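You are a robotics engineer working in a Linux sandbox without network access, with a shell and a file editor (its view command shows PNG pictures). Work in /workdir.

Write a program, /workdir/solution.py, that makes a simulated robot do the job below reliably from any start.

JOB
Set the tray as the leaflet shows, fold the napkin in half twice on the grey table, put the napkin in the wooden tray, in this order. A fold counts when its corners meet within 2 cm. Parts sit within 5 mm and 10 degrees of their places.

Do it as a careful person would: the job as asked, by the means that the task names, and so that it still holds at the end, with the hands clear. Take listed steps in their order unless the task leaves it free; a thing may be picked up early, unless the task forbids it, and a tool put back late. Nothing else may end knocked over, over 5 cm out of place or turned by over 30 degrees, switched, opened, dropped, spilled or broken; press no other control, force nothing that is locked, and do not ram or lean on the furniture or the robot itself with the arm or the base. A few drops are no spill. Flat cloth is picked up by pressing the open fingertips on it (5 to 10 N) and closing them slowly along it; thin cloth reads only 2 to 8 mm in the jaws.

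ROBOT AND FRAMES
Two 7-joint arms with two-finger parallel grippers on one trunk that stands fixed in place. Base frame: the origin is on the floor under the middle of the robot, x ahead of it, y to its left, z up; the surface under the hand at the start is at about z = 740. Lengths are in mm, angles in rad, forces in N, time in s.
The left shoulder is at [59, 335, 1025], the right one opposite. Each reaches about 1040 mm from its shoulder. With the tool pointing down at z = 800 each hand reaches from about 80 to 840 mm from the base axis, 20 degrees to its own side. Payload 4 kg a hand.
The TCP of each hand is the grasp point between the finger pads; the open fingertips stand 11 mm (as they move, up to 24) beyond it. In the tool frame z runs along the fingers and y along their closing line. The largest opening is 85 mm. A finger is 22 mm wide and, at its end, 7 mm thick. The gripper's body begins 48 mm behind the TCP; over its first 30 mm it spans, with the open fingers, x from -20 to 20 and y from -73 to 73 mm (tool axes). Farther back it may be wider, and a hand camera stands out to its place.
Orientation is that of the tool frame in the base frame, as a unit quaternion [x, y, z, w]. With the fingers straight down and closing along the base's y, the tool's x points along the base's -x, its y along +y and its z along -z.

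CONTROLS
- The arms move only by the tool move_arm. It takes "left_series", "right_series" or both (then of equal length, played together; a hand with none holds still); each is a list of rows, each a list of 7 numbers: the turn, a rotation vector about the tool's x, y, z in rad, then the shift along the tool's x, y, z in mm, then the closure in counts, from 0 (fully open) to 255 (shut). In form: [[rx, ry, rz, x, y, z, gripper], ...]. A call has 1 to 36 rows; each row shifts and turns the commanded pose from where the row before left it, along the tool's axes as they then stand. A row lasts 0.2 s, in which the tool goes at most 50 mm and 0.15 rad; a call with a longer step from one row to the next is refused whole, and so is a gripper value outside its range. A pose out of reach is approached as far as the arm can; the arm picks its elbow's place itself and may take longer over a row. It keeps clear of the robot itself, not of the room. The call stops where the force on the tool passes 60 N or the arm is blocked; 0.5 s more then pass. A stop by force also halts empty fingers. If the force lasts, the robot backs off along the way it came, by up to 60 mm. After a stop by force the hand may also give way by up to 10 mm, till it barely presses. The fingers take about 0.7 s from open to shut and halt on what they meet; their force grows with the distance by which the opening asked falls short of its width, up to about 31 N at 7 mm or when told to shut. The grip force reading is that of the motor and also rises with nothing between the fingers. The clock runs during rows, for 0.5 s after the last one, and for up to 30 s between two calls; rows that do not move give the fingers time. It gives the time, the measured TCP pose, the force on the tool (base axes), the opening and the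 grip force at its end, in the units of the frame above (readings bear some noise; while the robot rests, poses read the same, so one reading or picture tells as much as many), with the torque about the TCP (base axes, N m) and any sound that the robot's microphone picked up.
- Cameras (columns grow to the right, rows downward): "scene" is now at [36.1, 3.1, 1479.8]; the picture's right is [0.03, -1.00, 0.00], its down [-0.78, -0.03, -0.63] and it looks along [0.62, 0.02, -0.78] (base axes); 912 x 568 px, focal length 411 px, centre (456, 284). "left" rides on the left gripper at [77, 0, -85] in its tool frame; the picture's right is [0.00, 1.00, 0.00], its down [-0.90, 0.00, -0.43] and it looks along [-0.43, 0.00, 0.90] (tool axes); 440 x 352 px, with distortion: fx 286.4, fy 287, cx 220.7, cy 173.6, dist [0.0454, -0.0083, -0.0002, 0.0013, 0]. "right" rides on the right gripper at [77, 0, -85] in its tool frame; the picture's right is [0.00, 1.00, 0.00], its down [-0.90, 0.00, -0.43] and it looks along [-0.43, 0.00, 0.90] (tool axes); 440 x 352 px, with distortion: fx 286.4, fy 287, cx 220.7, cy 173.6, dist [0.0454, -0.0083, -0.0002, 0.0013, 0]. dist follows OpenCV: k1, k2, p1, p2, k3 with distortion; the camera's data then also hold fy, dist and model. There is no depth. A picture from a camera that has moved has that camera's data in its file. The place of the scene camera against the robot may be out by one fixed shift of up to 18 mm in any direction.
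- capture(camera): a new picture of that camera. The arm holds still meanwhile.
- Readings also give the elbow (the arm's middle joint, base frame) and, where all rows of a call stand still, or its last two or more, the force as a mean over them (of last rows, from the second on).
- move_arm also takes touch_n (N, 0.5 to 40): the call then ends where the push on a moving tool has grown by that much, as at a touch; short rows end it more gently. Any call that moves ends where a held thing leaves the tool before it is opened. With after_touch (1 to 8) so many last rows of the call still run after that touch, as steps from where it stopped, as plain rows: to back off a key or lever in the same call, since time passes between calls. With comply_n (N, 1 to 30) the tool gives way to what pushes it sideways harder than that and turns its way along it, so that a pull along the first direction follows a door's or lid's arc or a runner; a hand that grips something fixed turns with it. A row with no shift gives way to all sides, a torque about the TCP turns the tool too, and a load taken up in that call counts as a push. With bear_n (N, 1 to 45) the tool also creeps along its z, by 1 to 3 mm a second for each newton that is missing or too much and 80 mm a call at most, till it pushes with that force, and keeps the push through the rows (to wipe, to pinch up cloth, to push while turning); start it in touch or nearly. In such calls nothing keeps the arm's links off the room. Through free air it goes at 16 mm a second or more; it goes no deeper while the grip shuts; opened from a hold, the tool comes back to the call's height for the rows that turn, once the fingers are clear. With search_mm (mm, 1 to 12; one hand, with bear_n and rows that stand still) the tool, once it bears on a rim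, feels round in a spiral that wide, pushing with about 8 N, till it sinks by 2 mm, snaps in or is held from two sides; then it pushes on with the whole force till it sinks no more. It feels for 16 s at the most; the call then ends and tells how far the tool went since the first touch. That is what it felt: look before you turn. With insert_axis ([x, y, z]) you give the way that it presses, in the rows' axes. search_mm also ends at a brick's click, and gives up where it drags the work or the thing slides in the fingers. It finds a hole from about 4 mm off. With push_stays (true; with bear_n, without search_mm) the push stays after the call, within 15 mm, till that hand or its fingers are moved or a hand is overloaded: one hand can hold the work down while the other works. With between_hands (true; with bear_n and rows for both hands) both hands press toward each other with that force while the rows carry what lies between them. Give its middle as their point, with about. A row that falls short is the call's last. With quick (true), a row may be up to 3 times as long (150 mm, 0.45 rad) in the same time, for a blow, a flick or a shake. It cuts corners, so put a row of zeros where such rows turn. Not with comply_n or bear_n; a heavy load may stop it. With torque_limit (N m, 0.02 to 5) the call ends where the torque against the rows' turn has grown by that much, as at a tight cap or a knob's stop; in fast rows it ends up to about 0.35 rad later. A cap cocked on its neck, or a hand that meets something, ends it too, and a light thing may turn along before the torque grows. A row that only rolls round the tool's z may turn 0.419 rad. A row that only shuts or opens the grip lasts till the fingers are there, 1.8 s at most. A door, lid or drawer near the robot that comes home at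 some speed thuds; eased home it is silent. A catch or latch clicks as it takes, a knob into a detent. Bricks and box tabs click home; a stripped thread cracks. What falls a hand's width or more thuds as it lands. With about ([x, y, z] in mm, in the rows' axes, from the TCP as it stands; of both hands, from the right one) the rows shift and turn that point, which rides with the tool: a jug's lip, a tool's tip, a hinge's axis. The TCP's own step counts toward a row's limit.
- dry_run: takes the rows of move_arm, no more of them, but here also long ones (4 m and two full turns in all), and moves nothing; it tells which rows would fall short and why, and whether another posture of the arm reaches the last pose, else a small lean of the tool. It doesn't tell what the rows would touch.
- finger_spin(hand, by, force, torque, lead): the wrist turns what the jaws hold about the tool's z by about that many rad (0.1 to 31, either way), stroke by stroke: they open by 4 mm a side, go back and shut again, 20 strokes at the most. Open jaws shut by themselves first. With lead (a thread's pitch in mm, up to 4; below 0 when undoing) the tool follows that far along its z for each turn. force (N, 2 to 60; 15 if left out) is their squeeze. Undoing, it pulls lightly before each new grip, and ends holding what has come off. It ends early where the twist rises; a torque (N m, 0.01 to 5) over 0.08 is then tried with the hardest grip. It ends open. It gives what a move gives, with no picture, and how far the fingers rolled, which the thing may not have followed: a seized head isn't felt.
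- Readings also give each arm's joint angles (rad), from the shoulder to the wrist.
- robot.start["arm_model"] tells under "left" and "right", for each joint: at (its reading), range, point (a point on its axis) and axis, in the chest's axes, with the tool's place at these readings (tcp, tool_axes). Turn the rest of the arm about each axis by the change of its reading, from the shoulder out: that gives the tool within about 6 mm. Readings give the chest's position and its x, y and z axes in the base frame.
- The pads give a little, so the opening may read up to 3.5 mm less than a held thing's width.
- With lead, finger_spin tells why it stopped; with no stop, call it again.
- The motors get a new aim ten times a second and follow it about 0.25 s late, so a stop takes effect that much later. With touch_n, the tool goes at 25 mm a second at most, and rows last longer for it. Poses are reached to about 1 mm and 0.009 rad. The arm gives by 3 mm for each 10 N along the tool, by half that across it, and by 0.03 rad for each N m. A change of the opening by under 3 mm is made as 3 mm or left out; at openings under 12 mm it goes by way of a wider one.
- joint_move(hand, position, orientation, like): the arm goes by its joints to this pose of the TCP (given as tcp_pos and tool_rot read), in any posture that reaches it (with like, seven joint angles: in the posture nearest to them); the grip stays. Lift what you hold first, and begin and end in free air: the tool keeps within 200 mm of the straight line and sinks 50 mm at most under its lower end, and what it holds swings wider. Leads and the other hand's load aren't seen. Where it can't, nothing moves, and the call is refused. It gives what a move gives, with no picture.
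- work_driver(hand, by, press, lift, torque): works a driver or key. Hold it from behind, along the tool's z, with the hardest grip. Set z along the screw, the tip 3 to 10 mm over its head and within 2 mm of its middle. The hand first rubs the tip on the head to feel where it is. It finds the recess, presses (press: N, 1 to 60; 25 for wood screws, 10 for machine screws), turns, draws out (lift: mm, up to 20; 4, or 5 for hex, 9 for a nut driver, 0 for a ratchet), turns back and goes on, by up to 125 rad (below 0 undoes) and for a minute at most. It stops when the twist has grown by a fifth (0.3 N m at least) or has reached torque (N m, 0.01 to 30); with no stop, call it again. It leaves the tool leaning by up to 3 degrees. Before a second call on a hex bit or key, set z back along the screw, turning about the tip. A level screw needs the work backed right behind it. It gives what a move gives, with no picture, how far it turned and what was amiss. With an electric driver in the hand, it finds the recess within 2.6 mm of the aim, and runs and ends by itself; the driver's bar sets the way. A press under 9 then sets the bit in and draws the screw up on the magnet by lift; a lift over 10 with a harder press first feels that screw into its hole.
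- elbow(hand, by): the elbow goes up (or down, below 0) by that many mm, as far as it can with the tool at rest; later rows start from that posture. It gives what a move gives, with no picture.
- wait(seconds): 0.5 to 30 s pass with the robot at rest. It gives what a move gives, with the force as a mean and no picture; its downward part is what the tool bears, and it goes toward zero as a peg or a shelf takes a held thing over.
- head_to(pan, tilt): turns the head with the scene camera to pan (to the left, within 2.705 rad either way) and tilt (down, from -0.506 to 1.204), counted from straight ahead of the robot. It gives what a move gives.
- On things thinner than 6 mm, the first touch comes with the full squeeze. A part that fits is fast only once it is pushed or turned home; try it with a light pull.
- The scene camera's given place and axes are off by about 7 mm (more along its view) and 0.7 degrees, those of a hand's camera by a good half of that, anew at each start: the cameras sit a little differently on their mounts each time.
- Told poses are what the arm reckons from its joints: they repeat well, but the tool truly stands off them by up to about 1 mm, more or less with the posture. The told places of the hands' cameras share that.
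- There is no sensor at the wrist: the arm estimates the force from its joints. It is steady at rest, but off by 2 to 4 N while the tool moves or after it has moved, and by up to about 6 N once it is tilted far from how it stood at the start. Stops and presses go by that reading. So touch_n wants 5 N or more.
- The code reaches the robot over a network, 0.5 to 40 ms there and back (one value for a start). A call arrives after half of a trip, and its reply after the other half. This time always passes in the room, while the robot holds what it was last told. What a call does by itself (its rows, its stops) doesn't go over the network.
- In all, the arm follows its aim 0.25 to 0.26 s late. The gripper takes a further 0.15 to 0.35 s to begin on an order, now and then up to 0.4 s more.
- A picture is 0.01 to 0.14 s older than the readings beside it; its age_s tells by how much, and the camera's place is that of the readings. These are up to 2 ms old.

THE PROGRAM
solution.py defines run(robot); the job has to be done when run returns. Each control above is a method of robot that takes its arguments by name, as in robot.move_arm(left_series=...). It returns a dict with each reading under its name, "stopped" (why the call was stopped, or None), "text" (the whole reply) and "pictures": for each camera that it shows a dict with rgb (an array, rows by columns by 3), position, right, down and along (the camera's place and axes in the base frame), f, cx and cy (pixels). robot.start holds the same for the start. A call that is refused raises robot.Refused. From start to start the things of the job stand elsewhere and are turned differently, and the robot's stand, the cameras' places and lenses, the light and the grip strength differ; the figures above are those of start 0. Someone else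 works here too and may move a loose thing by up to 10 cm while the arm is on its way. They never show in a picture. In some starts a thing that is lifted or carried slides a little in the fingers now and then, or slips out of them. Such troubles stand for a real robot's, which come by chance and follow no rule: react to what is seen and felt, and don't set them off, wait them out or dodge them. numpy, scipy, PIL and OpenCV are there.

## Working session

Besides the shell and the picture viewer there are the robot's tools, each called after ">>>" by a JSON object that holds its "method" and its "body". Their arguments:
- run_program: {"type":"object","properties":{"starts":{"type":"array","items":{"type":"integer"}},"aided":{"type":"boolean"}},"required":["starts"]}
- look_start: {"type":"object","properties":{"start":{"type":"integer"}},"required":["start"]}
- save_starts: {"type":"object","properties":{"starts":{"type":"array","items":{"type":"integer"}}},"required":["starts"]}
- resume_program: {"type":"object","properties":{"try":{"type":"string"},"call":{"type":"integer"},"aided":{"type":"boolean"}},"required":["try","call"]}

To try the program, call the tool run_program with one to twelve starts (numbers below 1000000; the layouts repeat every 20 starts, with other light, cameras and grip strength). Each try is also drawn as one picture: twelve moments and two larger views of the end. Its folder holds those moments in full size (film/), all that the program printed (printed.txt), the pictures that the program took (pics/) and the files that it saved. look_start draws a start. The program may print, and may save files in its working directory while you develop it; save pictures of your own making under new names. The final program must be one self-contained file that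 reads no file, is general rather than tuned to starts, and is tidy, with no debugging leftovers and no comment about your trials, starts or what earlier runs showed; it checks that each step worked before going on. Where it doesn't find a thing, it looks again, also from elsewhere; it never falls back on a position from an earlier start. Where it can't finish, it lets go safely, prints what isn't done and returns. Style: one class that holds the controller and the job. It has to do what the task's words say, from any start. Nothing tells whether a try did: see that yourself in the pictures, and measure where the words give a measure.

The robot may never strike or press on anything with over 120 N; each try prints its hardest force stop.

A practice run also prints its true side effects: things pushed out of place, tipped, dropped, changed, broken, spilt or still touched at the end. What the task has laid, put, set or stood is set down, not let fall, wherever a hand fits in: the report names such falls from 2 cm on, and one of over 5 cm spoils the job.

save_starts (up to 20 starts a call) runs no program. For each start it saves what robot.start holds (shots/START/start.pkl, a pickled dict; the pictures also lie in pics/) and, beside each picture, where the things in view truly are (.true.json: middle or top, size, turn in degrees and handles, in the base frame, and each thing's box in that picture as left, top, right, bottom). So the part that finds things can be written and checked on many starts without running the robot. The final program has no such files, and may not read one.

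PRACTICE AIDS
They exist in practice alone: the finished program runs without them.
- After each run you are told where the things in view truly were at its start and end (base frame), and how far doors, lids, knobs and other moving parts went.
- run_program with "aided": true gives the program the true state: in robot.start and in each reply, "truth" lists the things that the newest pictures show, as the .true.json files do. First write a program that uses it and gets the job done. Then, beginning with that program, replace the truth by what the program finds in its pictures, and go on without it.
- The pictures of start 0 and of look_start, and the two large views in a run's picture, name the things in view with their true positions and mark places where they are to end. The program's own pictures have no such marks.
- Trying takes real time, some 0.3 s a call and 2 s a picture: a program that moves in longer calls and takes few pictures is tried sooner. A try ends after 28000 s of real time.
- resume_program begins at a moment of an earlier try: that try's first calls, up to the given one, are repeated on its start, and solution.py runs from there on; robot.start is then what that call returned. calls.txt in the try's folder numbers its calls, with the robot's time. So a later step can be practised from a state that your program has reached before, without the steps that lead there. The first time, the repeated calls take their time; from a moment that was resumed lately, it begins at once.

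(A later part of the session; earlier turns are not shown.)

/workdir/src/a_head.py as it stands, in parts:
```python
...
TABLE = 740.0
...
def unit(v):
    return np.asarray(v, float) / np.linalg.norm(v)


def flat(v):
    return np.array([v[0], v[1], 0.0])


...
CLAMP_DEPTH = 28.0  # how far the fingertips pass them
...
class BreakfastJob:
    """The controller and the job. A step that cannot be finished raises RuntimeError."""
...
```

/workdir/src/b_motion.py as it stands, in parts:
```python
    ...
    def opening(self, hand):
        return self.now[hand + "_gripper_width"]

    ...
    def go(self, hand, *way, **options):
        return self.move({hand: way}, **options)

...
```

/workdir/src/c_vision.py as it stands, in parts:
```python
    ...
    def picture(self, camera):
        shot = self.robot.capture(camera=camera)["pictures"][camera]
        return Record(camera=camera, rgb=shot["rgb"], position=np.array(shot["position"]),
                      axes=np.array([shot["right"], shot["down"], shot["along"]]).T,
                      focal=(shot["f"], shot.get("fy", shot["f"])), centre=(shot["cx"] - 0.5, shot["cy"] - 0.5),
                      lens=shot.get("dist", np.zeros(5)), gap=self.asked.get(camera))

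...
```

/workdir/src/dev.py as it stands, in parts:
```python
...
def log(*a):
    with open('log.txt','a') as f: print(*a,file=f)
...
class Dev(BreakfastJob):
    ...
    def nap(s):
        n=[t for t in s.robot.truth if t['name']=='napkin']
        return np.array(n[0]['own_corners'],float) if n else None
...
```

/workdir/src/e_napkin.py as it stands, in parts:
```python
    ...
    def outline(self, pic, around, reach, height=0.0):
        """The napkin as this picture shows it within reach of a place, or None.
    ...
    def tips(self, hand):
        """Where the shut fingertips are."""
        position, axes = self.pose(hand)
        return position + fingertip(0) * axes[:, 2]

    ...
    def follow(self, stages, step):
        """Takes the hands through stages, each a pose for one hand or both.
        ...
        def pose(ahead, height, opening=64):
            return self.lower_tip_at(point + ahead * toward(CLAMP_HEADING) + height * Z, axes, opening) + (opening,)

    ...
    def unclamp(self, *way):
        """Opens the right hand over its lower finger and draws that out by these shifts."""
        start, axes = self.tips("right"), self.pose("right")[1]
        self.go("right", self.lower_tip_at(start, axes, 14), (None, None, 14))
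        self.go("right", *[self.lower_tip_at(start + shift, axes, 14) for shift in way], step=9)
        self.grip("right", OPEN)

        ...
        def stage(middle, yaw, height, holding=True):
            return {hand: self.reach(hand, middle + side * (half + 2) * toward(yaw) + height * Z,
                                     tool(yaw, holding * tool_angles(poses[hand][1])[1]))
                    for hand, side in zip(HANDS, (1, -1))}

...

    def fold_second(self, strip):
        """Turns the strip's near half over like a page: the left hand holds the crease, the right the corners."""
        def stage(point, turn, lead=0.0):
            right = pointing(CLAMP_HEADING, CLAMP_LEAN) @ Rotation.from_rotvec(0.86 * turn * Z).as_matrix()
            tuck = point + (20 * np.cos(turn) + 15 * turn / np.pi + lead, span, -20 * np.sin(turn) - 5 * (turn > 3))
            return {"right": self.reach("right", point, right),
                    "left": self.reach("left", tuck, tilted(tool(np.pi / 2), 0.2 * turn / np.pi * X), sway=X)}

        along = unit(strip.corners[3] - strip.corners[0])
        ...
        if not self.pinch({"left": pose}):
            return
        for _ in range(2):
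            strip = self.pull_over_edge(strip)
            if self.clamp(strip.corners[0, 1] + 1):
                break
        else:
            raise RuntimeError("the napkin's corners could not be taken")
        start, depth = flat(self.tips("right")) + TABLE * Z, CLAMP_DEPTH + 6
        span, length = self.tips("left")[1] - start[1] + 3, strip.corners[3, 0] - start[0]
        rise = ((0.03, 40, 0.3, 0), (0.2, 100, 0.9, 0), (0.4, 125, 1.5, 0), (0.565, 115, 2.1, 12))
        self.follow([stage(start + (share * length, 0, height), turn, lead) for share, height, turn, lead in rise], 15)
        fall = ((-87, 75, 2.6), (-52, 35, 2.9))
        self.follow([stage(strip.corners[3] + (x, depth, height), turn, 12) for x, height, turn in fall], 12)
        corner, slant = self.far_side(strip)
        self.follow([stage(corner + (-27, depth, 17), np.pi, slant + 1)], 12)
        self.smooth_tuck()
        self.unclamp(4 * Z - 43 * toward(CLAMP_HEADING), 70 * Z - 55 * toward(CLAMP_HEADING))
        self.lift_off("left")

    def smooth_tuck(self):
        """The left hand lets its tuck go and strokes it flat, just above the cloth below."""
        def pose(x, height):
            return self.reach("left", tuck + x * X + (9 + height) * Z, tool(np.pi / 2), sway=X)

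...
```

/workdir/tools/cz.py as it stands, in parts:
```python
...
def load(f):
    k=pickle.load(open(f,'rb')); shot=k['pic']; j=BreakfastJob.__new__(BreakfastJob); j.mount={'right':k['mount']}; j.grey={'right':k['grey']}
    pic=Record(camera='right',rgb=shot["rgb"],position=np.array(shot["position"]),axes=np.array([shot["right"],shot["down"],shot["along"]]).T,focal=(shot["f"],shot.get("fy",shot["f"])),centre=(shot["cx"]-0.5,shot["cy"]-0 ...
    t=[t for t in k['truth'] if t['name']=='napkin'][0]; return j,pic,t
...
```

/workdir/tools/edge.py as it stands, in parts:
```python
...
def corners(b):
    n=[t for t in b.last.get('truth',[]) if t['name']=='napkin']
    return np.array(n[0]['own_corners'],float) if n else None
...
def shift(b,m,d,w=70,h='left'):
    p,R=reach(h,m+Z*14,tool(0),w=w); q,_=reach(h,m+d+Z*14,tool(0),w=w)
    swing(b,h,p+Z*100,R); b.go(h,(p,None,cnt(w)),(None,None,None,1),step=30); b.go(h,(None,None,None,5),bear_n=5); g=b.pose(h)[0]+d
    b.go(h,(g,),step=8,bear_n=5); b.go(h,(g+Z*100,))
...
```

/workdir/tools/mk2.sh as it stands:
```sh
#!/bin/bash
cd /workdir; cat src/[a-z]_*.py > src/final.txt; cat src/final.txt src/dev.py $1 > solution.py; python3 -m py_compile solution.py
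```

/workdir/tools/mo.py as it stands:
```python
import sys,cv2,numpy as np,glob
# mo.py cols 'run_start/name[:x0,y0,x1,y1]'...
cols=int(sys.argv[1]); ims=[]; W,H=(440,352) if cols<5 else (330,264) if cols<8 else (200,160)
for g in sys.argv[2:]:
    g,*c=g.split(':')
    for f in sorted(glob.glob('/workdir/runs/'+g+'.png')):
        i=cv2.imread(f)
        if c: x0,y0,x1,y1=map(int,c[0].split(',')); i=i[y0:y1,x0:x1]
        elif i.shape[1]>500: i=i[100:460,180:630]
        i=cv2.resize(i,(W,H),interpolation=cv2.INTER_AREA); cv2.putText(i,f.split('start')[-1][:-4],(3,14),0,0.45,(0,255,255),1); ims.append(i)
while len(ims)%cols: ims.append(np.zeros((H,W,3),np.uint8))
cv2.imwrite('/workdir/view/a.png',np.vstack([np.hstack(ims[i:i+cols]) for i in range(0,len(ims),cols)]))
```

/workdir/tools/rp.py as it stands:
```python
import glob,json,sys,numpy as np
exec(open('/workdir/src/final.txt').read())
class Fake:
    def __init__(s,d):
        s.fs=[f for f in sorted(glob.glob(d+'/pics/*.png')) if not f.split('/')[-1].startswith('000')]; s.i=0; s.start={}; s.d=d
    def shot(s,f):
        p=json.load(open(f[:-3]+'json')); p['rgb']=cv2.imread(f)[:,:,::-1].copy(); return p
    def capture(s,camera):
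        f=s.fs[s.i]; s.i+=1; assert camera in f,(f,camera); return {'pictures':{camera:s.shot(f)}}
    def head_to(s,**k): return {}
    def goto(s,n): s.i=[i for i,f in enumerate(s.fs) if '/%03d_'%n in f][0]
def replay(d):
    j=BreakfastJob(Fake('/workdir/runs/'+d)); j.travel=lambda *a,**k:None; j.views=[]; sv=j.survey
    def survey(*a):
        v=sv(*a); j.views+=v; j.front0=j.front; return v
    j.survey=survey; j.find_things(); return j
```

View /workdir/view/a.png

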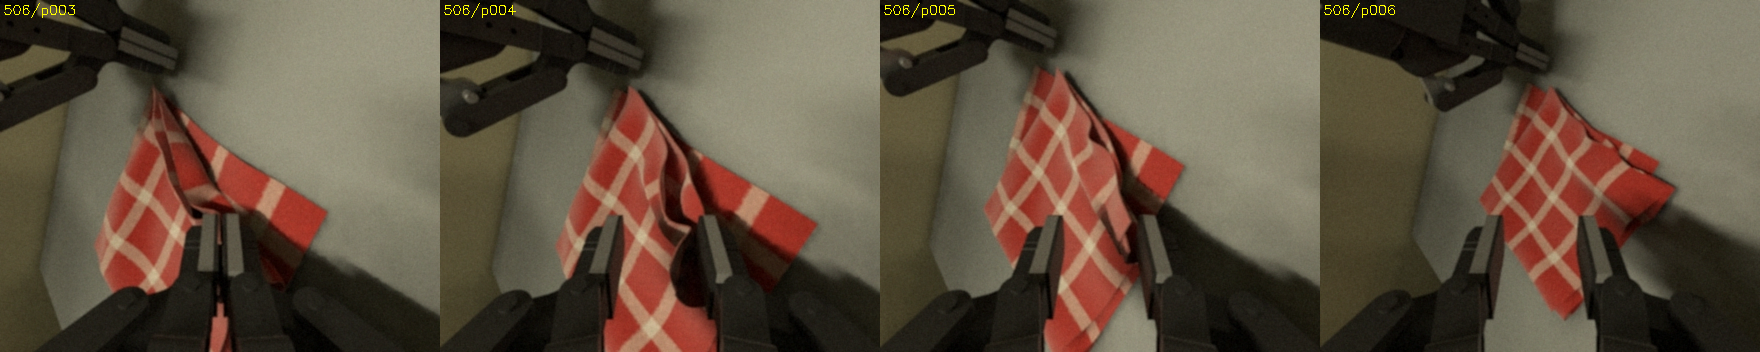

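```bash
cd /workdir && cat > tools/o506.py <<'E'
exec(open('/workdir/tools/rp.py').read())
import pickle
j=BreakfastJob(Fake('/workdir/runs/077_start506')); j.__dict__.update(pickle.load(open('exp/state506.pkl','rb')))
for n in (311,319,322):
    j.robot.goto(n); o=j.outline(j.picture('right'),np.array([420,280,TABLE]),320); near,far=o.corners[[0,3]]
    print(n,o.corners[:,:2].round().tolist(),'short',(far-305*unit(far-near))[0]-(j.front-26))
E
python3 tools/o506.py; grep '^EY' runs/079_start506/log.txt | head -5; grep -c . runs/079_start506/calls.txt; cat runs/079_start506/calls.txt | head -30 | tr '\n' ';'; for r in runs/07[56]_* runs/06[5-9]_* runs/07[0-4]_*; do grep -h "^N p.* f1" $r/log.txt 2>/dev/null | awk -v r=${r#runs/} '{printf "%s %s | ", (NR==1?r:""), $0} END{print ""}' | sed 's/N p[0-9+]* f1//g' ; done | head -30 | cut -c1-200; python3 tools/mo.py 4 077_start506/pics/319_right 077_start506/pics/322_right 079_start506/p001 079_start506/p002
```

```text
311 [[286.0, 191.0], [296.0, 338.0], [604.0, 337.0], [594.0, 187.0]] short 65.35325127676754
319 [[266.0, 205.0], [289.0, 342.0], [581.0, 344.0], [575.0, 195.0]] short 46.22936593594159
322 [[222.0, 220.0], [240.0, 359.0], [537.0, 357.0], [529.0, 208.0]] short 0.19636181079829385
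EY 18 move_ [233, 376, 1406] [269, 352, 798] [240, 230, 796] [-0.2, 0.4, -0.2, 2.4, 0.2, 0.4, -1.7]
EY 20 elbow [234, 376, 1405] [269, 352, 798] [240, 230, 795] [-0.2, 0.4, -0.2, 2.4, 0.2, 0.4, -1.7]
EY 21 move_ [171, 373, 1428] [312, 351, 849] [291, 230, 855] [-0.3, 0.3, -0.3, 2.3, 0.2, 0.6, -1.7]
EY 23 elbow [171, 373, 1428] [313, 351, 849] [291, 230, 855] [-0.3, 0.3, -0.3, 2.3, 0.2, 0.6, -1.7]
EY 24 move_ [195, 377, 1421] [363, 352, 870] [349, 230, 880] [-0.3, 0.3, -0.3, 2.1, 0.1, 0.8, -1.7]
327
1 8.1 s joint_move;2 15.8 s joint_move;3 17.0 s head_to;4 17.0 s capture;5 27.6 s joint_move;6 27.6 s capture;7 29.5 s joint_move;8 29.6 s capture;9 32.7 s joint_move;10 33.5 s move_arm;11 33.6 s capture;12 34.3 s move_arm;13 39.5 s joint_move;14 40.4 s move_arm;15 40.4 s capture;16 41.3 s move_arm;17 45.5 s joint_move;18 46.3 s move_arm;19 46.3 s capture;20 47.2 s move_arm;21 60.4 s joint_move;22 61.5 s move_arm;23 61.5 s capture;24 62.2 s move_arm;25 67.5 s joint_move;26 68.2 s move_arm;27 68.2 s capture;28 69.6 s move_arm;29 72.3 s joint_move;30 72.3 s capture;075_start224  [192 214] -0.01 [308 308 148 151]  m7,7 |   [179 219] 0.02 [308 288 138 150]  m6,7 |   [132 237] 0.01 [309 289 146 151]  m6,6 | 
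075_start229  [161 212] -0.01 [307 306 148 150]  m5,6 |   [150 217] 0.02 [311 288 141 150]  m6,6 |   [132 224] 0.02 [304 289 142 150]  m6,6 | 
075_start230  [188 213] -0.00 [307 308 147 150]  m6,8 |   [176 218] 0.03 [308 286 139 150]  m5,6 |   [133 233] 0.02 [306 293 142 150]  m6,8 | 
075_start253  [163 212] -0.01 [307 306 146 149]  m6,7 |   [150 217] 0.03 [309 287 140 150]  m6,7 |   [133 224] 0.02 [307 289 143 150]  m7,7 | 
075_start254  [159 213] -0.01 [307 306 147 151]  m7,7 |   [148 217] 0.02 [310 290 140 150]  m6,7 |   [132 223] 0.01 [306 293 144 151]  m6,6 | 
075_start256  [154 278] -0.03 [309 306 146 150]  m7,10 |   [136 284] -0.03 [308 298 132 149]  m6,9 | 
075_start260  [160 212] -0.00 [308 307 147 151]  m5,7 |   [148 216] 0.03 [311 289 142 151]  m5,6 |   [132 222] 0.02 [308 290 146 152]  m6,7 | 
075_start262  [159 211] 0.00 [308 304 146 149]  m6,7 |   [148 215] 0.03 [310 286 139 149]  m5,6 |   [132 223] 0.02 [306 287 143 149]  m5,6 | 
075_start265  [156 257] 0.00 [311 309 146 151]  m7,7 |   [143 261] 0.05 [312 288 142 151]  m6,7 |   [131 266] 0.04 [307 290 144 150]  m6,7 | 
075_start266  [189 265] -0.00 [307 309 146 150]  m6,7 |   [173 272] 0.03 [307 288 137 151]  m6,7 |   [135 286] 0.03 [308 293 139 151]  m6,7 |   [132 288] 0.02 [304 292 141 150]  m6,7 | 
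075_start273  [157 214] 0.00 [307 308 148 149]  m7,8 |   [143 219] 0.05 [310 288 141 150]  m5,6 |   [131 224] 0.04 [307 291 143 150]  m6,7 | 
075_start413  [163 213] -0.00 [307 305 146 150]  m7,7 |   [150 217] 0.04 [310 285 139 150]  m6,6 |   [133 223] 0.03 [307 289 143 150]  m6,6 | 
076_start224  [195 213] -0.01 [308 307 148 150]  m6,8 |   [183 218] 0.02 [308 283 139 149]  m6,6 |   [132 237] 0.02 [309 285 141 151]  m6,6 | 
076_start226  [194 264] -0.00 [307 305 146 151]  m6,6 |   [181 271] 0.02 [306 283 141 151]  m6,7 |   [136 287] 0.03 [308 286 143 151]  m6,6 | 
076_start229  [159 212] -0.01 [306 307 148 150]  m4,8 |   [147 216] 0.00 [309 286 137 150]  m7,11 |   [137 221] -0.00 [308 289 142 151]  m7,10 | 
076_start230  [194 211] 0.00 [308 307 147 151]  m5,7 |   [183 215] 0.03 [308 288 138 151]  m5,7 |   [133 234] 0.03 [304 288 141 151]  m6,7 | 
076_start231  [161 214] -0.00 [307 306 146 149]  m5,8 |   [147 219] 0.03 [309 288 142 150]  m6,6 |   [131 225] 0.03 [305 290 143 149]  m6,7 | 
076_start250  [188 213] -0.00 [308 308 146 149]  m5,8 |   [176 219] 0.03 [308 289 143 150]  m5,6 |   [129 235] 0.03 [307 291 143 150]  m5,7 | 
076_start253  [154 212] 0.00 [308 306 145 149]  m6,8 |   [142 218] 0.04 [309 282 142 149]  m6,7 |   [134 221] 0.03 [307 286 144 150]  m6,7 | 
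076_start254  [164 213] -0.01 [308 306 147 150]  m7,7 |   [151 217] 0.02 [310 288 140 151]  m6,7 |   [134 224] 0.01 [306 291 144 150]  m7,7 | 
076_start260  [160 212] -0.00 [309 307 147 150]  m5,7 |   [148 216] 0.03 [310 285 141 150]  m6,7 |   [133 223] 0.02 [307 288 144 150]  m5,7 | 
076_start262  [155 212] -0.00 [309 305 146 149]  m5,7 |   [142 217] 0.04 [310 285 140 149]  m6,6 |   [132 220] 0.03 [308 287 141 149]  m6,7 | 
076_start265  [161 258] 0.02 [307 308 147 152]  m6,8 |   [150 264] 0.05 [309 288 144 151]  m5,8 |   [130 271] 0.04 [306 291 145 151]  m4,8 | 
076_start270  [194 213] -0.01 [308 307 147 151]  m7,7 |   [182 218] 0.02 [309 285 141 150]  m6,7 |   [132 236] 0.03 [308 286 140 151]  m6,7 | 
065_start413  [157 196] 0.00 [307 306 146 150]  m5,7 |   [143 201] 0.05 [310 291 141 151]  m5,6 |   [131 205] 0.03 [305 294 144 151]  m6,6 | 


068_start413  [157 194] 0.00 [311 307 147 149]  m7,7 | 
```

View /workdir/view/a.png

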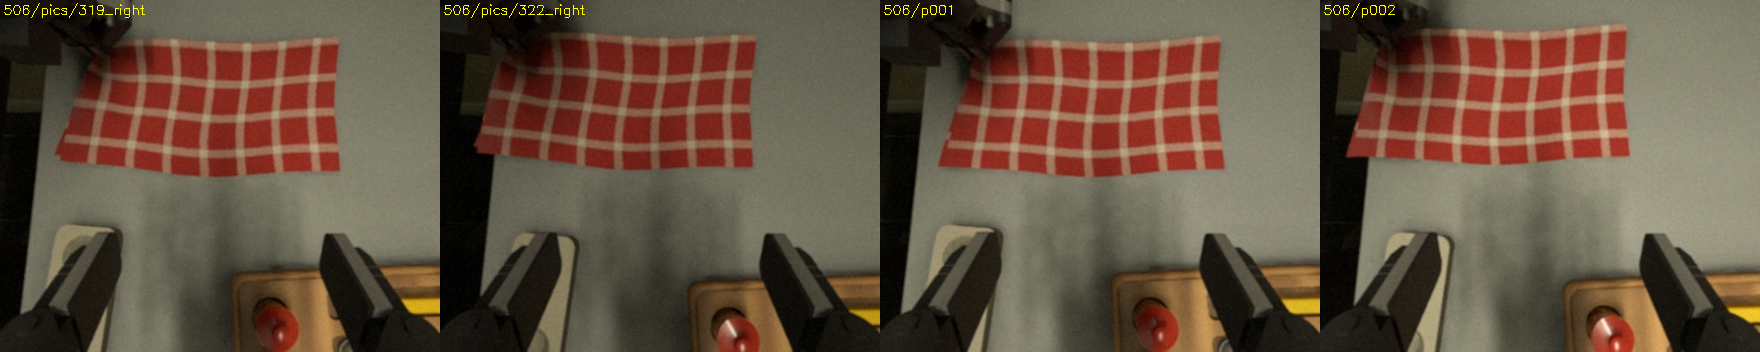

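```bash
cd /workdir && python3 - <<'E'
p='src/e_napkin.py'; s=open(p).read()
a='''        start, depth = flat(self.tips("right")) + TABLE * Z, CLAMP_DEPTH + 6
        span, length = self.tips("left")[1] - start[1] + 3, strip.corners[3, 0] - start[0]
'''
b='''        self.pull_taut()
        start, depth = flat(self.tips("right")) + TABLE * Z, CLAMP_DEPTH + 6
        span, length = self.tips("left")[1] - start[1] + 1, strip.corners[3, 0] - start[0]
'''
assert a in s; s=s.replace(a,b)
a='''        self.smooth_tuck()
        self.unclamp(4'''
b='''        shift = np.clip(self.far_side(strip)[0] - corner + (8, 4, 0), -10, 10)
        self.follow([stage(corner + shift + (-27, depth, 17), np.pi, slant + 1 - shift[0])], 6)
        self.smooth_tuck()
        self.unclamp(4'''
assert a in s; s=s.replace(a,b)
a='''    def fold_second(self, strip):'''
b='''    def pull_taut(self):
        """The left hand draws away from the right till the cloth between them pulls back."""
        self.go("left", (self.pose("left")[0] + 22 * Y,), step=1.5, touch_n=5)

'''+a
s=s.replace(a,b)
open(p,'w').write(s)
E
cat > exp/t2.py <<'E'
def pull_taut(s):
    d=lambda:(s.tips('left')-s.tips('right')).round(); a=d(); f=np.array(s.now['left_force']); BreakfastJob.pull_taut(s); log('K taut',a,d(),(s.now['left_force']-f).round(1),s.now['right_force'],(s.now['stopped'] or '')[:40],s.opening('left'),s.opening('right'))
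def far_side(s,strip):
    r=BreakfastJob.far_side(s,strip); K=s.nap(); log('K far p%d'%(s.robot.k-1),r[0][:2].round(),round(r[1]),'err',K is not None and (r[0]-K[2:].mean(0))[:2].round(),'F',s.now['left_force'],s.opening('left')); return r
Dev.pull_taut=pull_taut; Dev.far_side=far_side
E
tools/mk2.sh "exp/n4.py exp/t2.py"
```

```text
(no output)
```

>>> {"method": "run_program", "body": {"starts": [506,256,230,265,226,229,253,260,224,270,266,276], "aided": true}}

```text
start 506: the program ran to its end; ended at 383 s after 169 calls; force stops 0; side effects: none; picture: runs/082_start506/film.png
truly, at the start (base frame, mm): breakfast tray middle [580.0, -93.0, 751.0], turned 93.0 degrees; egg cup middle [398.0, -15.0, 758.0], turned 114.0 degrees; boiled egg middle [313.0, 108.0, 772.0], turned 85.0 degrees; egg cup middle [374.0, -98.0, 758.0], turned 99.0 degrees; boiled egg middle [306.0, 34.0, 772.0], turned 85.0 degrees; egg spoon middle [320.0, -165.0, 748.0], turned -84.0 degrees; egg spoon middle [323.0, -381.0, 748.0], turned 171.0 degrees; salt pot middle [334.0, -277.0, 768.0], turned -170.0 degrees; pepper pot middle [419.0, -211.0, 768.0], turned -90.0 degrees; mustard pot middle [393.0, -312.0, 757.0], turned 60.0 degrees; mustard lid middle [308.0, 180.0, 754.0], turned -77.0 degrees; napkin middle [512.0, 347.0, 740.0], its own corners [[354.0, 503.0, 741.0], [357.0, 200.0, 741.0], [661.0, 197.0, 741.0], [658.0, 500.0, 741.0]], 100% lying open; grey table top [597.0, 84.0, 740.0], turned 90.0 degrees; wooden tray top [584.0, -173.0, 748.0], turned 93.0 degrees; breakfast leaflet middle [827.0, -98.0, 873.0], turned -92.0 degrees; pulp holder middle [310.0, 71.0, 749.0], turned 85.0 degrees
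truly, at the end (base frame, mm): breakfast tray middle [580.0, -93.0, 751.0], turned 93.0 degrees; egg cup middle [398.0, -15.0, 758.0], turned 114.0 degrees; napkin middle [582.0, -167.0, 752.0], its own corners [[514.0, -92.0, 751.0], [510.0, -96.0, 750.0], [510.0, -97.0, 750.0], [513.0, -97.0, 749.0]], 27% lying open; grey table top [597.0, 84.0, 740.0], turned 90.0 degrees

start 256: the program ran to its end; ended at 325 s after 142 calls; force stops 0; side effects: none; picture: runs/082_start256/film.png
truly, at the start (base frame, mm): breakfast tray middle [698.0, -54.0, 751.0], turned -91.0 degrees; egg cup middle [444.0, -41.0, 758.0], turned 100.0 degrees; boiled egg middle [459.0, 116.0, 772.0], turned 84.0 degrees; egg cup middle [537.0, -56.0, 758.0], turned 96.0 degrees; boiled egg middle [451.0, 43.0, 772.0], turned 84.0 degrees; egg spoon middle [468.0, -117.0, 748.0], turned -97.0 degrees; egg spoon middle [495.0, -165.0, 748.0], turned -88.0 degrees; salt pot middle [444.0, -211.0, 768.0], turned -84.0 degrees; pepper pot middle [501.0, -278.0, 768.0], turned 13.0 degrees; mustard pot middle [599.0, -297.0, 757.0], turned -131.0 degrees; mustard lid middle [449.0, 274.0, 754.0], turned 3.0 degrees; napkin middle [682.0, 334.0, 740.0], its own corners [[546.0, 509.0, 741.0], [508.0, 209.0, 741.0], [809.0, 166.0, 741.0], [847.0, 466.0, 741.0]], 100% lying open; grey table top [747.0, 134.0, 740.0], turned 90.0 degrees; wooden tray top [699.0, 26.0, 748.0], turned -91.0 degrees; pulp holder middle [455.0, 79.0, 749.0], turned 84.0 degrees; breakfast leaflet middle [932.0, 9.0, 873.0], turned -89.0 degrees
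truly, at the end (base frame, mm): breakfast tray middle [698.0, -54.0, 751.0], turned -91.0 degrees; egg cup middle [444.0, -41.0, 758.0], turned 100.0 degrees; boiled egg middle [700.0, -115.0, 780.0], turned 36.0 degrees; egg cup middle [537.0, -56.0, 758.0], turned 96.0 degrees; boiled egg middle [451.0, 43.0, 772.0], turned 84.0 degrees; mustard lid middle [700.0, -188.0, 772.0], turned -52.0 degrees; napkin middle [698.0, 33.0, 751.0], its own corners [[630.0, 110.0, 749.0], [637.0, 111.0, 749.0], [631.0, 103.0, 749.0], [637.0, 104.0, 749.0]], 27% lying open; grey table top [747.0, 134.0, 740.0], turned 90.0 degrees

start 230: the program ran to its end; ended at 344 s after 146 calls; force stops 0; side effects: none; picture: runs/082_start230/film.png
truly, at the start (base frame, mm): breakfast tray middle [565.0, -252.0, 751.0], turned -87.0 degrees; egg cup middle [305.0, -129.0, 758.0], turned 85.0 degrees; boiled egg middle [323.0, 38.0, 772.0], turned 117.0 degrees; egg cup middle [389.0, -147.0, 758.0], turned 82.0 degrees; boiled egg middle [357.0, -28.0, 772.0], turned 117.0 degrees; egg spoon middle [323.0, -211.0, 748.0], turned -97.0 degrees; egg spoon middle [324.0, -263.0, 748.0], turned -89.0 degrees; salt pot middle [266.0, -346.0, 768.0], turned 148.0 degrees; pepper pot middle [339.0, -336.0, 768.0], turned -153.0 degrees; mustard pot middle [394.0, -398.0, 757.0], turned 138.0 degrees; mustard lid middle [491.0, 25.0, 754.0], turned -176.0 degrees; napkin middle [532.0, 280.0, 740.0], its own corners [[361.0, 422.0, 741.0], [390.0, 121.0, 741.0], [693.0, 144.0, 741.0], [664.0, 445.0, 741.0]], 100% lying open; grey table top [597.0, 34.0, 740.0], turned 90.0 degrees; wooden tray top [561.0, -172.0, 748.0], turned -87.0 degrees; pulp holder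 middle [340.0, 5.0, 749.0], turned 117.0 degrees; breakfast leaflet middle [830.0, -83.0, 873.0], turned -91.0 degrees
truly, at the end (base frame, mm): breakfast tray middle [565.0, -252.0, 751.0], turned -87.0 degrees; mustard lid middle [572.0, -387.0, 772.0], turned 142.0 degrees; napkin middle [559.0, -168.0, 751.0], its own corners [[486.0, -96.0, 751.0], [487.0, -98.0, 750.0], [486.0, -99.0, 749.0], [491.0, -98.0, 749.0]], 26% lying open; grey table top [597.0, 34.0, 740.0], turned 90.0 degrees

start 265: the program ran to its end; ended at 422 s after 178 calls; force stops 0; side effects: none; picture: runs/082_start265/film.png
truly, at the start (base frame, mm): breakfast tray middle [644.0, -90.0, 751.0], turned 87.0 degrees; egg cup middle [410.0, -52.0, 758.0], turned 84.0 degrees; boiled egg middle [449.0, 97.0, 772.0], turned 69.0 degrees; egg cup middle [481.0, -53.0, 758.0], turned 90.0 degrees; boiled egg middle [412.0, 276.0, 768.0], turned -155.0 degrees; egg spoon middle [445.0, -116.0, 748.0], turned -92.0 degrees; egg spoon middle [436.0, -166.0, 748.0], turned -96.0 degrees; salt pot middle [449.0, -222.0, 768.0], turned 5.0 degrees; pepper pot middle [387.0, -270.0, 768.0], turned -178.0 degrees; mustard pot middle [452.0, -294.0, 757.0], turned -106.0 degrees; mustard lid middle [411.0, 201.0, 754.0], turned -10.0 degrees; napkin middle [635.0, 379.0, 740.0], its own corners [[460.0, 516.0, 741.0], [497.0, 216.0, 741.0], [799.0, 247.0, 741.0], [763.0, 547.0, 741.0]], 100% lying open; grey table top [697.0, 134.0, 740.0], turned 90.0 degrees; wooden tray top [640.0, -170.0, 748.0], turned 87.0 degrees; pulp holder middle [436.0, 63.0, 749.0], turned 69.0 degrees
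truly, at the end (base frame, mm): breakfast tray middle [644.0, -90.0, 751.0], turned 87.0 degrees; egg cup middle [410.0, -52.0, 758.0], turned 84.0 degrees; boiled egg middle [720.0, -32.0, 780.0], turned 20.0 degrees; egg cup middle [481.0, -53.0, 758.0], turned 90.0 degrees; boiled egg middle [647.0, -27.0, 780.0], turned 144.0 degrees; egg spoon middle [445.0, -116.0, 748.0], turned -92.0 degrees; mustard lid middle [655.0, 46.0, 772.0], turned -66.0 degrees; napkin middle [634.0, -173.0, 751.0], its own corners [[570.0, -88.0, 749.0], [574.0, -89.0, 749.0], [588.0, -88.0, 749.0], [592.0, -88.0, 749.0]], 27% lying open; grey table top [697.0, 134.0, 740.0], turned 90.0 degrees; wooden tray top [640.0, -170.0, 748.0], turned 87.0 degrees

start 226: the program ran to its end; ended at 325 s after 141 calls; force stops 0; side effects: none; picture: runs/082_start226/film.png
truly, at the start (base frame, mm): breakfast tray middle [580.0, -93.0, 751.0], turned 93.0 degrees; egg cup middle [398.0, -15.0, 758.0], turned 114.0 degrees; boiled egg middle [313.0, 108.0, 772.0], turned 85.0 degrees; egg cup middle [374.0, -98.0, 758.0], turned 99.0 degrees; boiled egg middle [306.0, 34.0, 772.0], turned 85.0 degrees; egg spoon middle [320.0, -165.0, 748.0], turned -84.0 degrees; egg spoon middle [323.0, -381.0, 748.0], turned 171.0 degrees; salt pot middle [334.0, -277.0, 768.0], turned -170.0 degrees; pepper pot middle [419.0, -210.0, 768.0], turned -90.0 degrees; mustard pot middle [393.0, -312.0, 757.0], turned 60.0 degrees; mustard lid middle [308.0, 180.0, 754.0], turned -77.0 degrees; napkin middle [512.0, 347.0, 740.0], its own corners [[354.0, 503.0, 741.0], [357.0, 200.0, 741.0], [660.0, 198.0, 741.0], [657.0, 500.0, 741.0]], 100% lying open; grey table top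 [597.0, 84.0, 740.0], turned 90.0 degrees; wooden tray top [584.0, -173.0, 748.0], turned 93.0 degrees; pulp holder middle [309.0, 71.0, 749.0], turned 85.0 degrees; breakfast leaflet middle [827.0, -97.0, 873.0], turned -92.0 degrees
truly, at the end (base frame, mm): breakfast tray middle [580.0, -93.0, 751.0], turned 93.0 degrees; egg cup middle [398.0, -15.0, 758.0], turned 114.0 degrees; napkin middle [580.0, -166.0, 752.0], its own corners [[511.0, -97.0, 751.0], [508.0, -98.0, 750.0], [508.0, -94.0, 749.0], [513.0, -93.0, 749.0]], 26% lying open; grey table top [597.0, 84.0, 740.0], turned 90.0 degrees

start 229: the program ran to its end; ended at 330 s after 135 calls; force stops 0; side effects: none; picture: runs/082_start229/film.png
truly, at the start (base frame, mm): breakfast tray middle [732.0, -154.0, 751.0], turned -92.0 degrees; egg cup middle [449.0, -113.0, 758.0], turned -99.0 degrees; boiled egg middle [538.0, 18.0, 772.0], turned 93.0 degrees; egg cup middle [558.0, -134.0, 758.0], turned 99.0 degrees; boiled egg middle [543.0, -56.0, 772.0], turned 93.0 degrees; egg spoon middle [519.0, -205.0, 748.0], turned -99.0 degrees; egg spoon middle [494.0, -260.0, 748.0], turned -90.0 degrees; salt pot middle [466.0, -349.0, 768.0], turned -73.0 degrees; pepper pot middle [473.0, -405.0, 768.0], turned -174.0 degrees; mustard pot middle [570.0, -339.0, 757.0], turned -60.0 degrees; mustard lid middle [474.0, 97.0, 754.0], turned -102.0 degrees; napkin middle [697.0, 264.0, 740.0], its own corners [[605.0, 465.0, 741.0], [501.0, 181.0, 741.0], [784.0, 71.0, 741.0], [888.0, 355.0, 741.0]], 100% lying open; grey table top [747.0, 34.0, 740.0], turned 90.0 degrees; wooden tray top [735.0, -74.0, 748.0], turned -92.0 degrees; pulp holder middle [540.0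, -19.0, 749.0], turned 93.0 degrees
truly, at the end (base frame, mm): breakfast tray middle [732.0, -154.0, 751.0], turned -92.0 degrees; egg cup middle [449.0, -113.0, 758.0], turned -99.0 degrees; boiled egg middle [733.0, -217.0, 780.0], turned 57.0 degrees; egg cup middle [558.0, -134.0, 758.0], turned 99.0 degrees; boiled egg middle [543.0, -56.0, 772.0], turned 93.0 degrees; egg spoon middle [519.0, -205.0, 748.0], turned -99.0 degrees; mustard lid middle [728.0, -288.0, 772.0], turned -148.0 degrees; napkin middle [728.0, -74.0, 752.0], its own corners [[658.0, 6.0, 749.0], [661.0, 5.0, 749.0], [677.0, 10.0, 749.0], [682.0, 9.0, 749.0]], 27% lying open; grey table top [747.0, 34.0, 740.0], turned 90.0 degrees

start 253: the program ran to its end; ended at 303 s after 125 calls; force stops 0; side effects: none; picture: runs/082_start253/film.png
truly, at the start (base frame, mm): breakfast tray middle [659.0, -137.0, 751.0], turned -92.0 degrees; egg cup middle [403.0, -153.0, 758.0], turned 93.0 degrees; boiled egg middle [409.0, 40.0, 772.0], turned 85.0 degrees; egg cup middle [490.0, -140.0, 758.0], turned 89.0 degrees; boiled egg middle [403.0, -33.0, 772.0], turned 85.0 degrees; egg spoon middle [460.0, -214.0, 748.0], turned -100.0 degrees; egg spoon middle [458.0, -293.0, 748.0], turned -97.0 degrees; salt pot middle [453.0, -369.0, 768.0], turned -73.0 degrees; pepper pot middle [386.0, -405.0, 768.0], turned -19.0 degrees; mustard pot middle [603.0, -385.0, 757.0], turned -42.0 degrees; mustard lid middle [401.0, 203.0, 754.0], turned -108.0 degrees; napkin middle [605.0, 246.0, 740.0], its own corners [[455.0, 410.0, 741.0], [442.0, 108.0, 741.0], [745.0, 89.0, 741.0], [758.0, 391.0, 741.0]], 100% lying open; grey table top [697.0, 34.0, 740.0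], turned 90.0 degrees; wooden tray top [661.0, -57.0, 748.0], turned -92.0 degrees; pulp holder middle [406.0, 3.0, 749.0], turned 85.0 degrees
truly, at the end (base frame, mm): breakfast tray middle [659.0, -137.0, 751.0], turned -92.0 degrees; boiled egg middle [660.0, -199.0, 780.0], turned 39.0 degrees; boiled egg middle [403.0, -33.0, 772.0], turned 85.0 degrees; mustard lid middle [657.0, -272.0, 772.0], turned -166.0 degrees; napkin middle [651.0, -51.0, 751.0], its own corners [[587.0, 27.0, 751.0], [580.0, 22.0, 749.0], [596.0, 31.0, 750.0], [601.0, 33.0, 749.0]], 28% lying open; wooden tray top [661.0, -57.0, 748.0], turned -92.0 degrees

start 260: the program ran to its end; ended at 322 s after 135 calls; force stops 0; side effects: none; picture: runs/082_start260/film.png
truly, at the start (base frame, mm): breakfast tray middle [717.0, -252.0, 751.0], turned 100.0 degrees; egg cup middle [463.0, -141.0, 758.0], turned 90.0 degrees; boiled egg middle [499.0, 12.0, 772.0], turned 90.0 degrees; egg cup middle [531.0, -154.0, 758.0], turned 90.0 degrees; boiled egg middle [499.0, -62.0, 772.0], turned 90.0 degrees; egg spoon middle [493.0, -227.0, 748.0], turned -84.0 degrees; egg spoon middle [472.0, -289.0, 748.0], turned 102.0 degrees; salt pot middle [469.0, -373.0, 768.0], turned -24.0 degrees; pepper pot middle [415.0, -359.0, 768.0], turned 13.0 degrees; mustard pot middle [536.0, -371.0, 757.0], turned -4.0 degrees; mustard lid middle [480.0, 159.0, 754.0], turned 70.0 degrees; napkin middle [710.0, 268.0, 740.0], its own corners [[528.0, 395.0, 741.0], [582.0, 97.0, 741.0], [882.0, 146.0, 741.0], [828.0, 443.0, 741.0]], 100% lying open; grey table top [747.0, 34.0, 740.0], turned 90.0 degrees; wooden tray top [731.0, -331.0, 748.0], turned 100.0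 degrees; pulp holder middle [499.0, -25.0, 749.0], turned 90.0 degrees
truly, at the end (base frame, mm): breakfast tray middle [717.0, -252.0, 751.0], turned 100.0 degrees; egg cup middle [463.0, -141.0, 758.0], turned 90.0 degrees; boiled egg middle [780.0, -179.0, 780.0], turned 51.0 degrees; egg cup middle [531.0, -154.0, 758.0], turned 90.0 degrees; boiled egg middle [499.0, -62.0, 772.0], turned 90.0 degrees; egg spoon middle [493.0, -227.0, 748.0], turned -84.0 degrees; mustard lid middle [697.0, -120.0, 772.0], turned 18.0 degrees; napkin middle [728.0, -325.0, 751.0], its own corners [[647.0, -265.0, 751.0], [649.0, -265.0, 750.0], [647.0, -266.0, 749.0], [650.0, -265.0, 749.0]], 27% lying open; grey table top [747.0, 34.0, 740.0], turned 90.0 degrees

start 224: the program ran to its end; ended at 342 s after 142 calls; force stops 0; side effects: none; picture: runs/082_start224/film.png
truly, at the start (base frame, mm): breakfast tray middle [572.0, -165.0, 751.0], turned -84.0 degrees; egg cup middle [310.0, -127.0, 758.0], turned 23.0 degrees; boiled egg middle [369.0, 46.0, 772.0], turned 89.0 degrees; egg cup middle [399.0, -145.0, 758.0], turned 91.0 degrees; boiled egg middle [289.0, 62.0, 768.0], turned -154.0 degrees; egg spoon middle [369.0, -223.0, 748.0], turned -90.0 degrees; egg spoon middle [355.0, -280.0, 748.0], turned -89.0 degrees; salt pot middle [351.0, -337.0, 768.0], turned 45.0 degrees; pepper pot middle [273.0, -414.0, 768.0], turned 68.0 degrees; mustard pot middle [371.0, -397.0, 757.0], turned 17.0 degrees; mustard lid middle [305.0, 192.0, 754.0], turned 4.0 degrees; napkin middle [570.0, 256.0, 740.0], its own corners [[405.0, 405.0, 741.0], [421.0, 103.0, 741.0], [725.0, 113.0, 741.0], [709.0, 415.0, 741.0]], 100% lying open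; grey table top [597.0, 34.0, 740.0], turned 90.0 degrees; wooden tray top [564.0, -86.0, 748.0], turned -84.0 degrees; breakfast leaflet middle [828.0, -180.0, 873.0], turned -91.0 degrees; pulp holder middle [368.0, 9.0, 749.0], turned 89.0 degrees
truly, at the end (base frame, mm): breakfast tray middle [572.0, -165.0, 751.0], turned -84.0 degrees; boiled egg middle [581.0, -228.0, 780.0], turned 38.0 degrees; napkin middle [559.0, -88.0, 752.0], its own corners [[489.0, -17.0, 751.0], [492.0, -19.0, 750.0], [485.0, -16.0, 749.0], [490.0, -14.0, 749.0]], 27% lying open; grey table top [597.0, 34.0, 740.0], turned 90.0 degrees; wooden tray top [564.0, -86.0, 748.0], turned -84.0 degrees

start 270: the program ran to its end; ended at 376 s after 163 calls; force stops 0; side effects: none; picture: runs/082_start270/film.png
truly, at the start (base frame, mm): breakfast tray middle [565.0, -252.0, 751.0], turned -87.0 degrees; egg cup middle [305.0, -129.0, 758.0], turned 85.0 degrees; boiled egg middle [323.0, 38.0, 772.0], turned 117.0 degrees; egg cup middle [389.0, -147.0, 758.0], turned 82.0 degrees; boiled egg middle [357.0, -28.0, 772.0], turned 117.0 degrees; egg spoon middle [323.0, -211.0, 748.0], turned -97.0 degrees; egg spoon middle [324.0, -263.0, 748.0], turned -89.0 degrees; salt pot middle [266.0, -346.0, 768.0], turned 148.0 degrees; pepper pot middle [339.0, -336.0, 768.0], turned -153.0 degrees; mustard pot middle [394.0, -398.0, 757.0], turned 138.0 degrees; mustard lid middle [491.0, 25.0, 754.0], turned -176.0 degrees; napkin middle [532.0, 280.0, 740.0], its own corners [[361.0, 422.0, 741.0], [390.0, 121.0, 741.0], [693.0, 144.0, 741.0], [664.0, 445.0, 741.0]], 100% lying open; grey table top [597.0, 34.0, 740.0], turned 90.0 degrees; wooden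 tray top [561.0, -172.0, 748.0], turned -87.0 degrees; pulp holder middle [340.0, 5.0, 749.0], turned 117.0 degrees; breakfast leaflet middle [830.0, -83.0, 873.0], turned -91.0 degrees
truly, at the end (base frame, mm): breakfast tray middle [565.0, -252.0, 751.0], turned -87.0 degrees; mustard lid middle [575.0, -388.0, 772.0], turned 143.0 degrees; napkin middle [557.0, -169.0, 752.0], its own corners [[484.0, -103.0, 751.0], [487.0, -102.0, 750.0], [487.0, -93.0, 750.0], [493.0, -91.0, 749.0]], 28% lying open; grey table top [597.0, 34.0, 740.0], turned 90.0 degrees

start 266: the program ran to its end; ended at 389 s after 169 calls; force stops 0; side effects: none; picture: runs/082_start266/film.png
truly, at the start (base frame, mm): breakfast tray middle [580.0, -93.0, 751.0], turned 93.0 degrees; egg cup middle [398.0, -15.0, 758.0], turned 114.0 degrees; boiled egg middle [313.0, 108.0, 772.0], turned 85.0 degrees; egg cup middle [374.0, -98.0, 758.0], turned 99.0 degrees; boiled egg middle [306.0, 34.0, 772.0], turned 85.0 degrees; egg spoon middle [320.0, -165.0, 748.0], turned -84.0 degrees; egg spoon middle [323.0, -381.0, 748.0], turned 171.0 degrees; salt pot middle [334.0, -277.0, 768.0], turned -170.0 degrees; pepper pot middle [419.0, -210.0, 768.0], turned -90.0 degrees; mustard pot middle [393.0, -312.0, 757.0], turned 60.0 degrees; mustard lid middle [308.0, 180.0, 754.0], turned -77.0 degrees; napkin middle [512.0, 347.0, 740.0], its own corners [[354.0, 503.0, 741.0], [357.0, 200.0, 741.0], [660.0, 198.0, 741.0], [657.0, 500.0, 741.0]], 100% lying open; grey table top [597.0, 84.0, 740.0], turned 90.0 degrees; wooden tray top [584.0, -173.0, 748.0], turned 93.0 degrees; pulp holder middle [309.0, 71.0, 749.0], turned 85.0 degrees; breakfast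 leaflet middle [827.0, -97.0, 873.0], turned -92.0 degrees
truly, at the end (base frame, mm): breakfast tray middle [580.0, -93.0, 751.0], turned 93.0 degrees; egg cup middle [398.0, -15.0, 758.0], turned 114.0 degrees; napkin middle [577.0, -170.0, 752.0], its own corners [[536.0, -89.0, 750.0], [506.0, -94.0, 749.0], [512.0, -96.0, 750.0], [514.0, -97.0, 749.0]], 27% lying open; grey table top [597.0, 84.0, 740.0], turned 90.0 degrees

start 276: the program ran to its end; ended at 407 s after 179 calls; force stops 0; side effects: none; picture: runs/082_start276/film.png
truly, at the start (base frame, mm): breakfast tray middle [698.0, -54.0, 751.0], turned -91.0 degrees; egg cup middle [444.0, -41.0, 758.0], turned 100.0 degrees; boiled egg middle [459.0, 116.0, 772.0], turned 84.0 degrees; egg cup middle [537.0, -56.0, 758.0], turned 96.0 degrees; boiled egg middle [451.0, 43.0, 772.0], turned 84.0 degrees; egg spoon middle [468.0, -117.0, 748.0], turned -97.0 degrees; egg spoon middle [495.0, -165.0, 748.0], turned -88.0 degrees; salt pot middle [444.0, -211.0, 768.0], turned -84.0 degrees; pepper pot middle [501.0, -278.0, 768.0], turned 13.0 degrees; mustard pot middle [599.0, -297.0, 757.0], turned -131.0 degrees; mustard lid middle [449.0, 274.0, 754.0], turned 3.0 degrees; napkin middle [682.0, 334.0, 740.0], its own corners [[546.0, 509.0, 741.0], [508.0, 209.0, 741.0], [809.0, 166.0, 741.0], [847.0, 466.0, 741.0]], 100% lying open; grey table top [747.0, 134.0, 740.0], turned 90.0 degrees; wooden tray top [699.0, 26.0, 748.0], turned -91.0 degrees; pulp holder middle [455.0, 79.0, 749.0], turned 84.0 degrees
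truly, at the end (base frame, mm): breakfast tray middle [698.0, -54.0, 751.0], turned -91.0 degrees; boiled egg middle [700.0, -116.0, 780.0], turned 36.0 degrees; mustard lid middle [700.0, -189.0, 772.0], turned -53.0 degrees; napkin middle [695.0, 27.0, 751.0], its own corners [[632.0, 108.0, 750.0], [632.0, 105.0, 749.0], [629.0, 103.0, 749.0], [634.0, 104.0, 749.0]], 27% lying open; wooden tray top [700.0, 26.0, 748.0], turned -91.0 degrees
```

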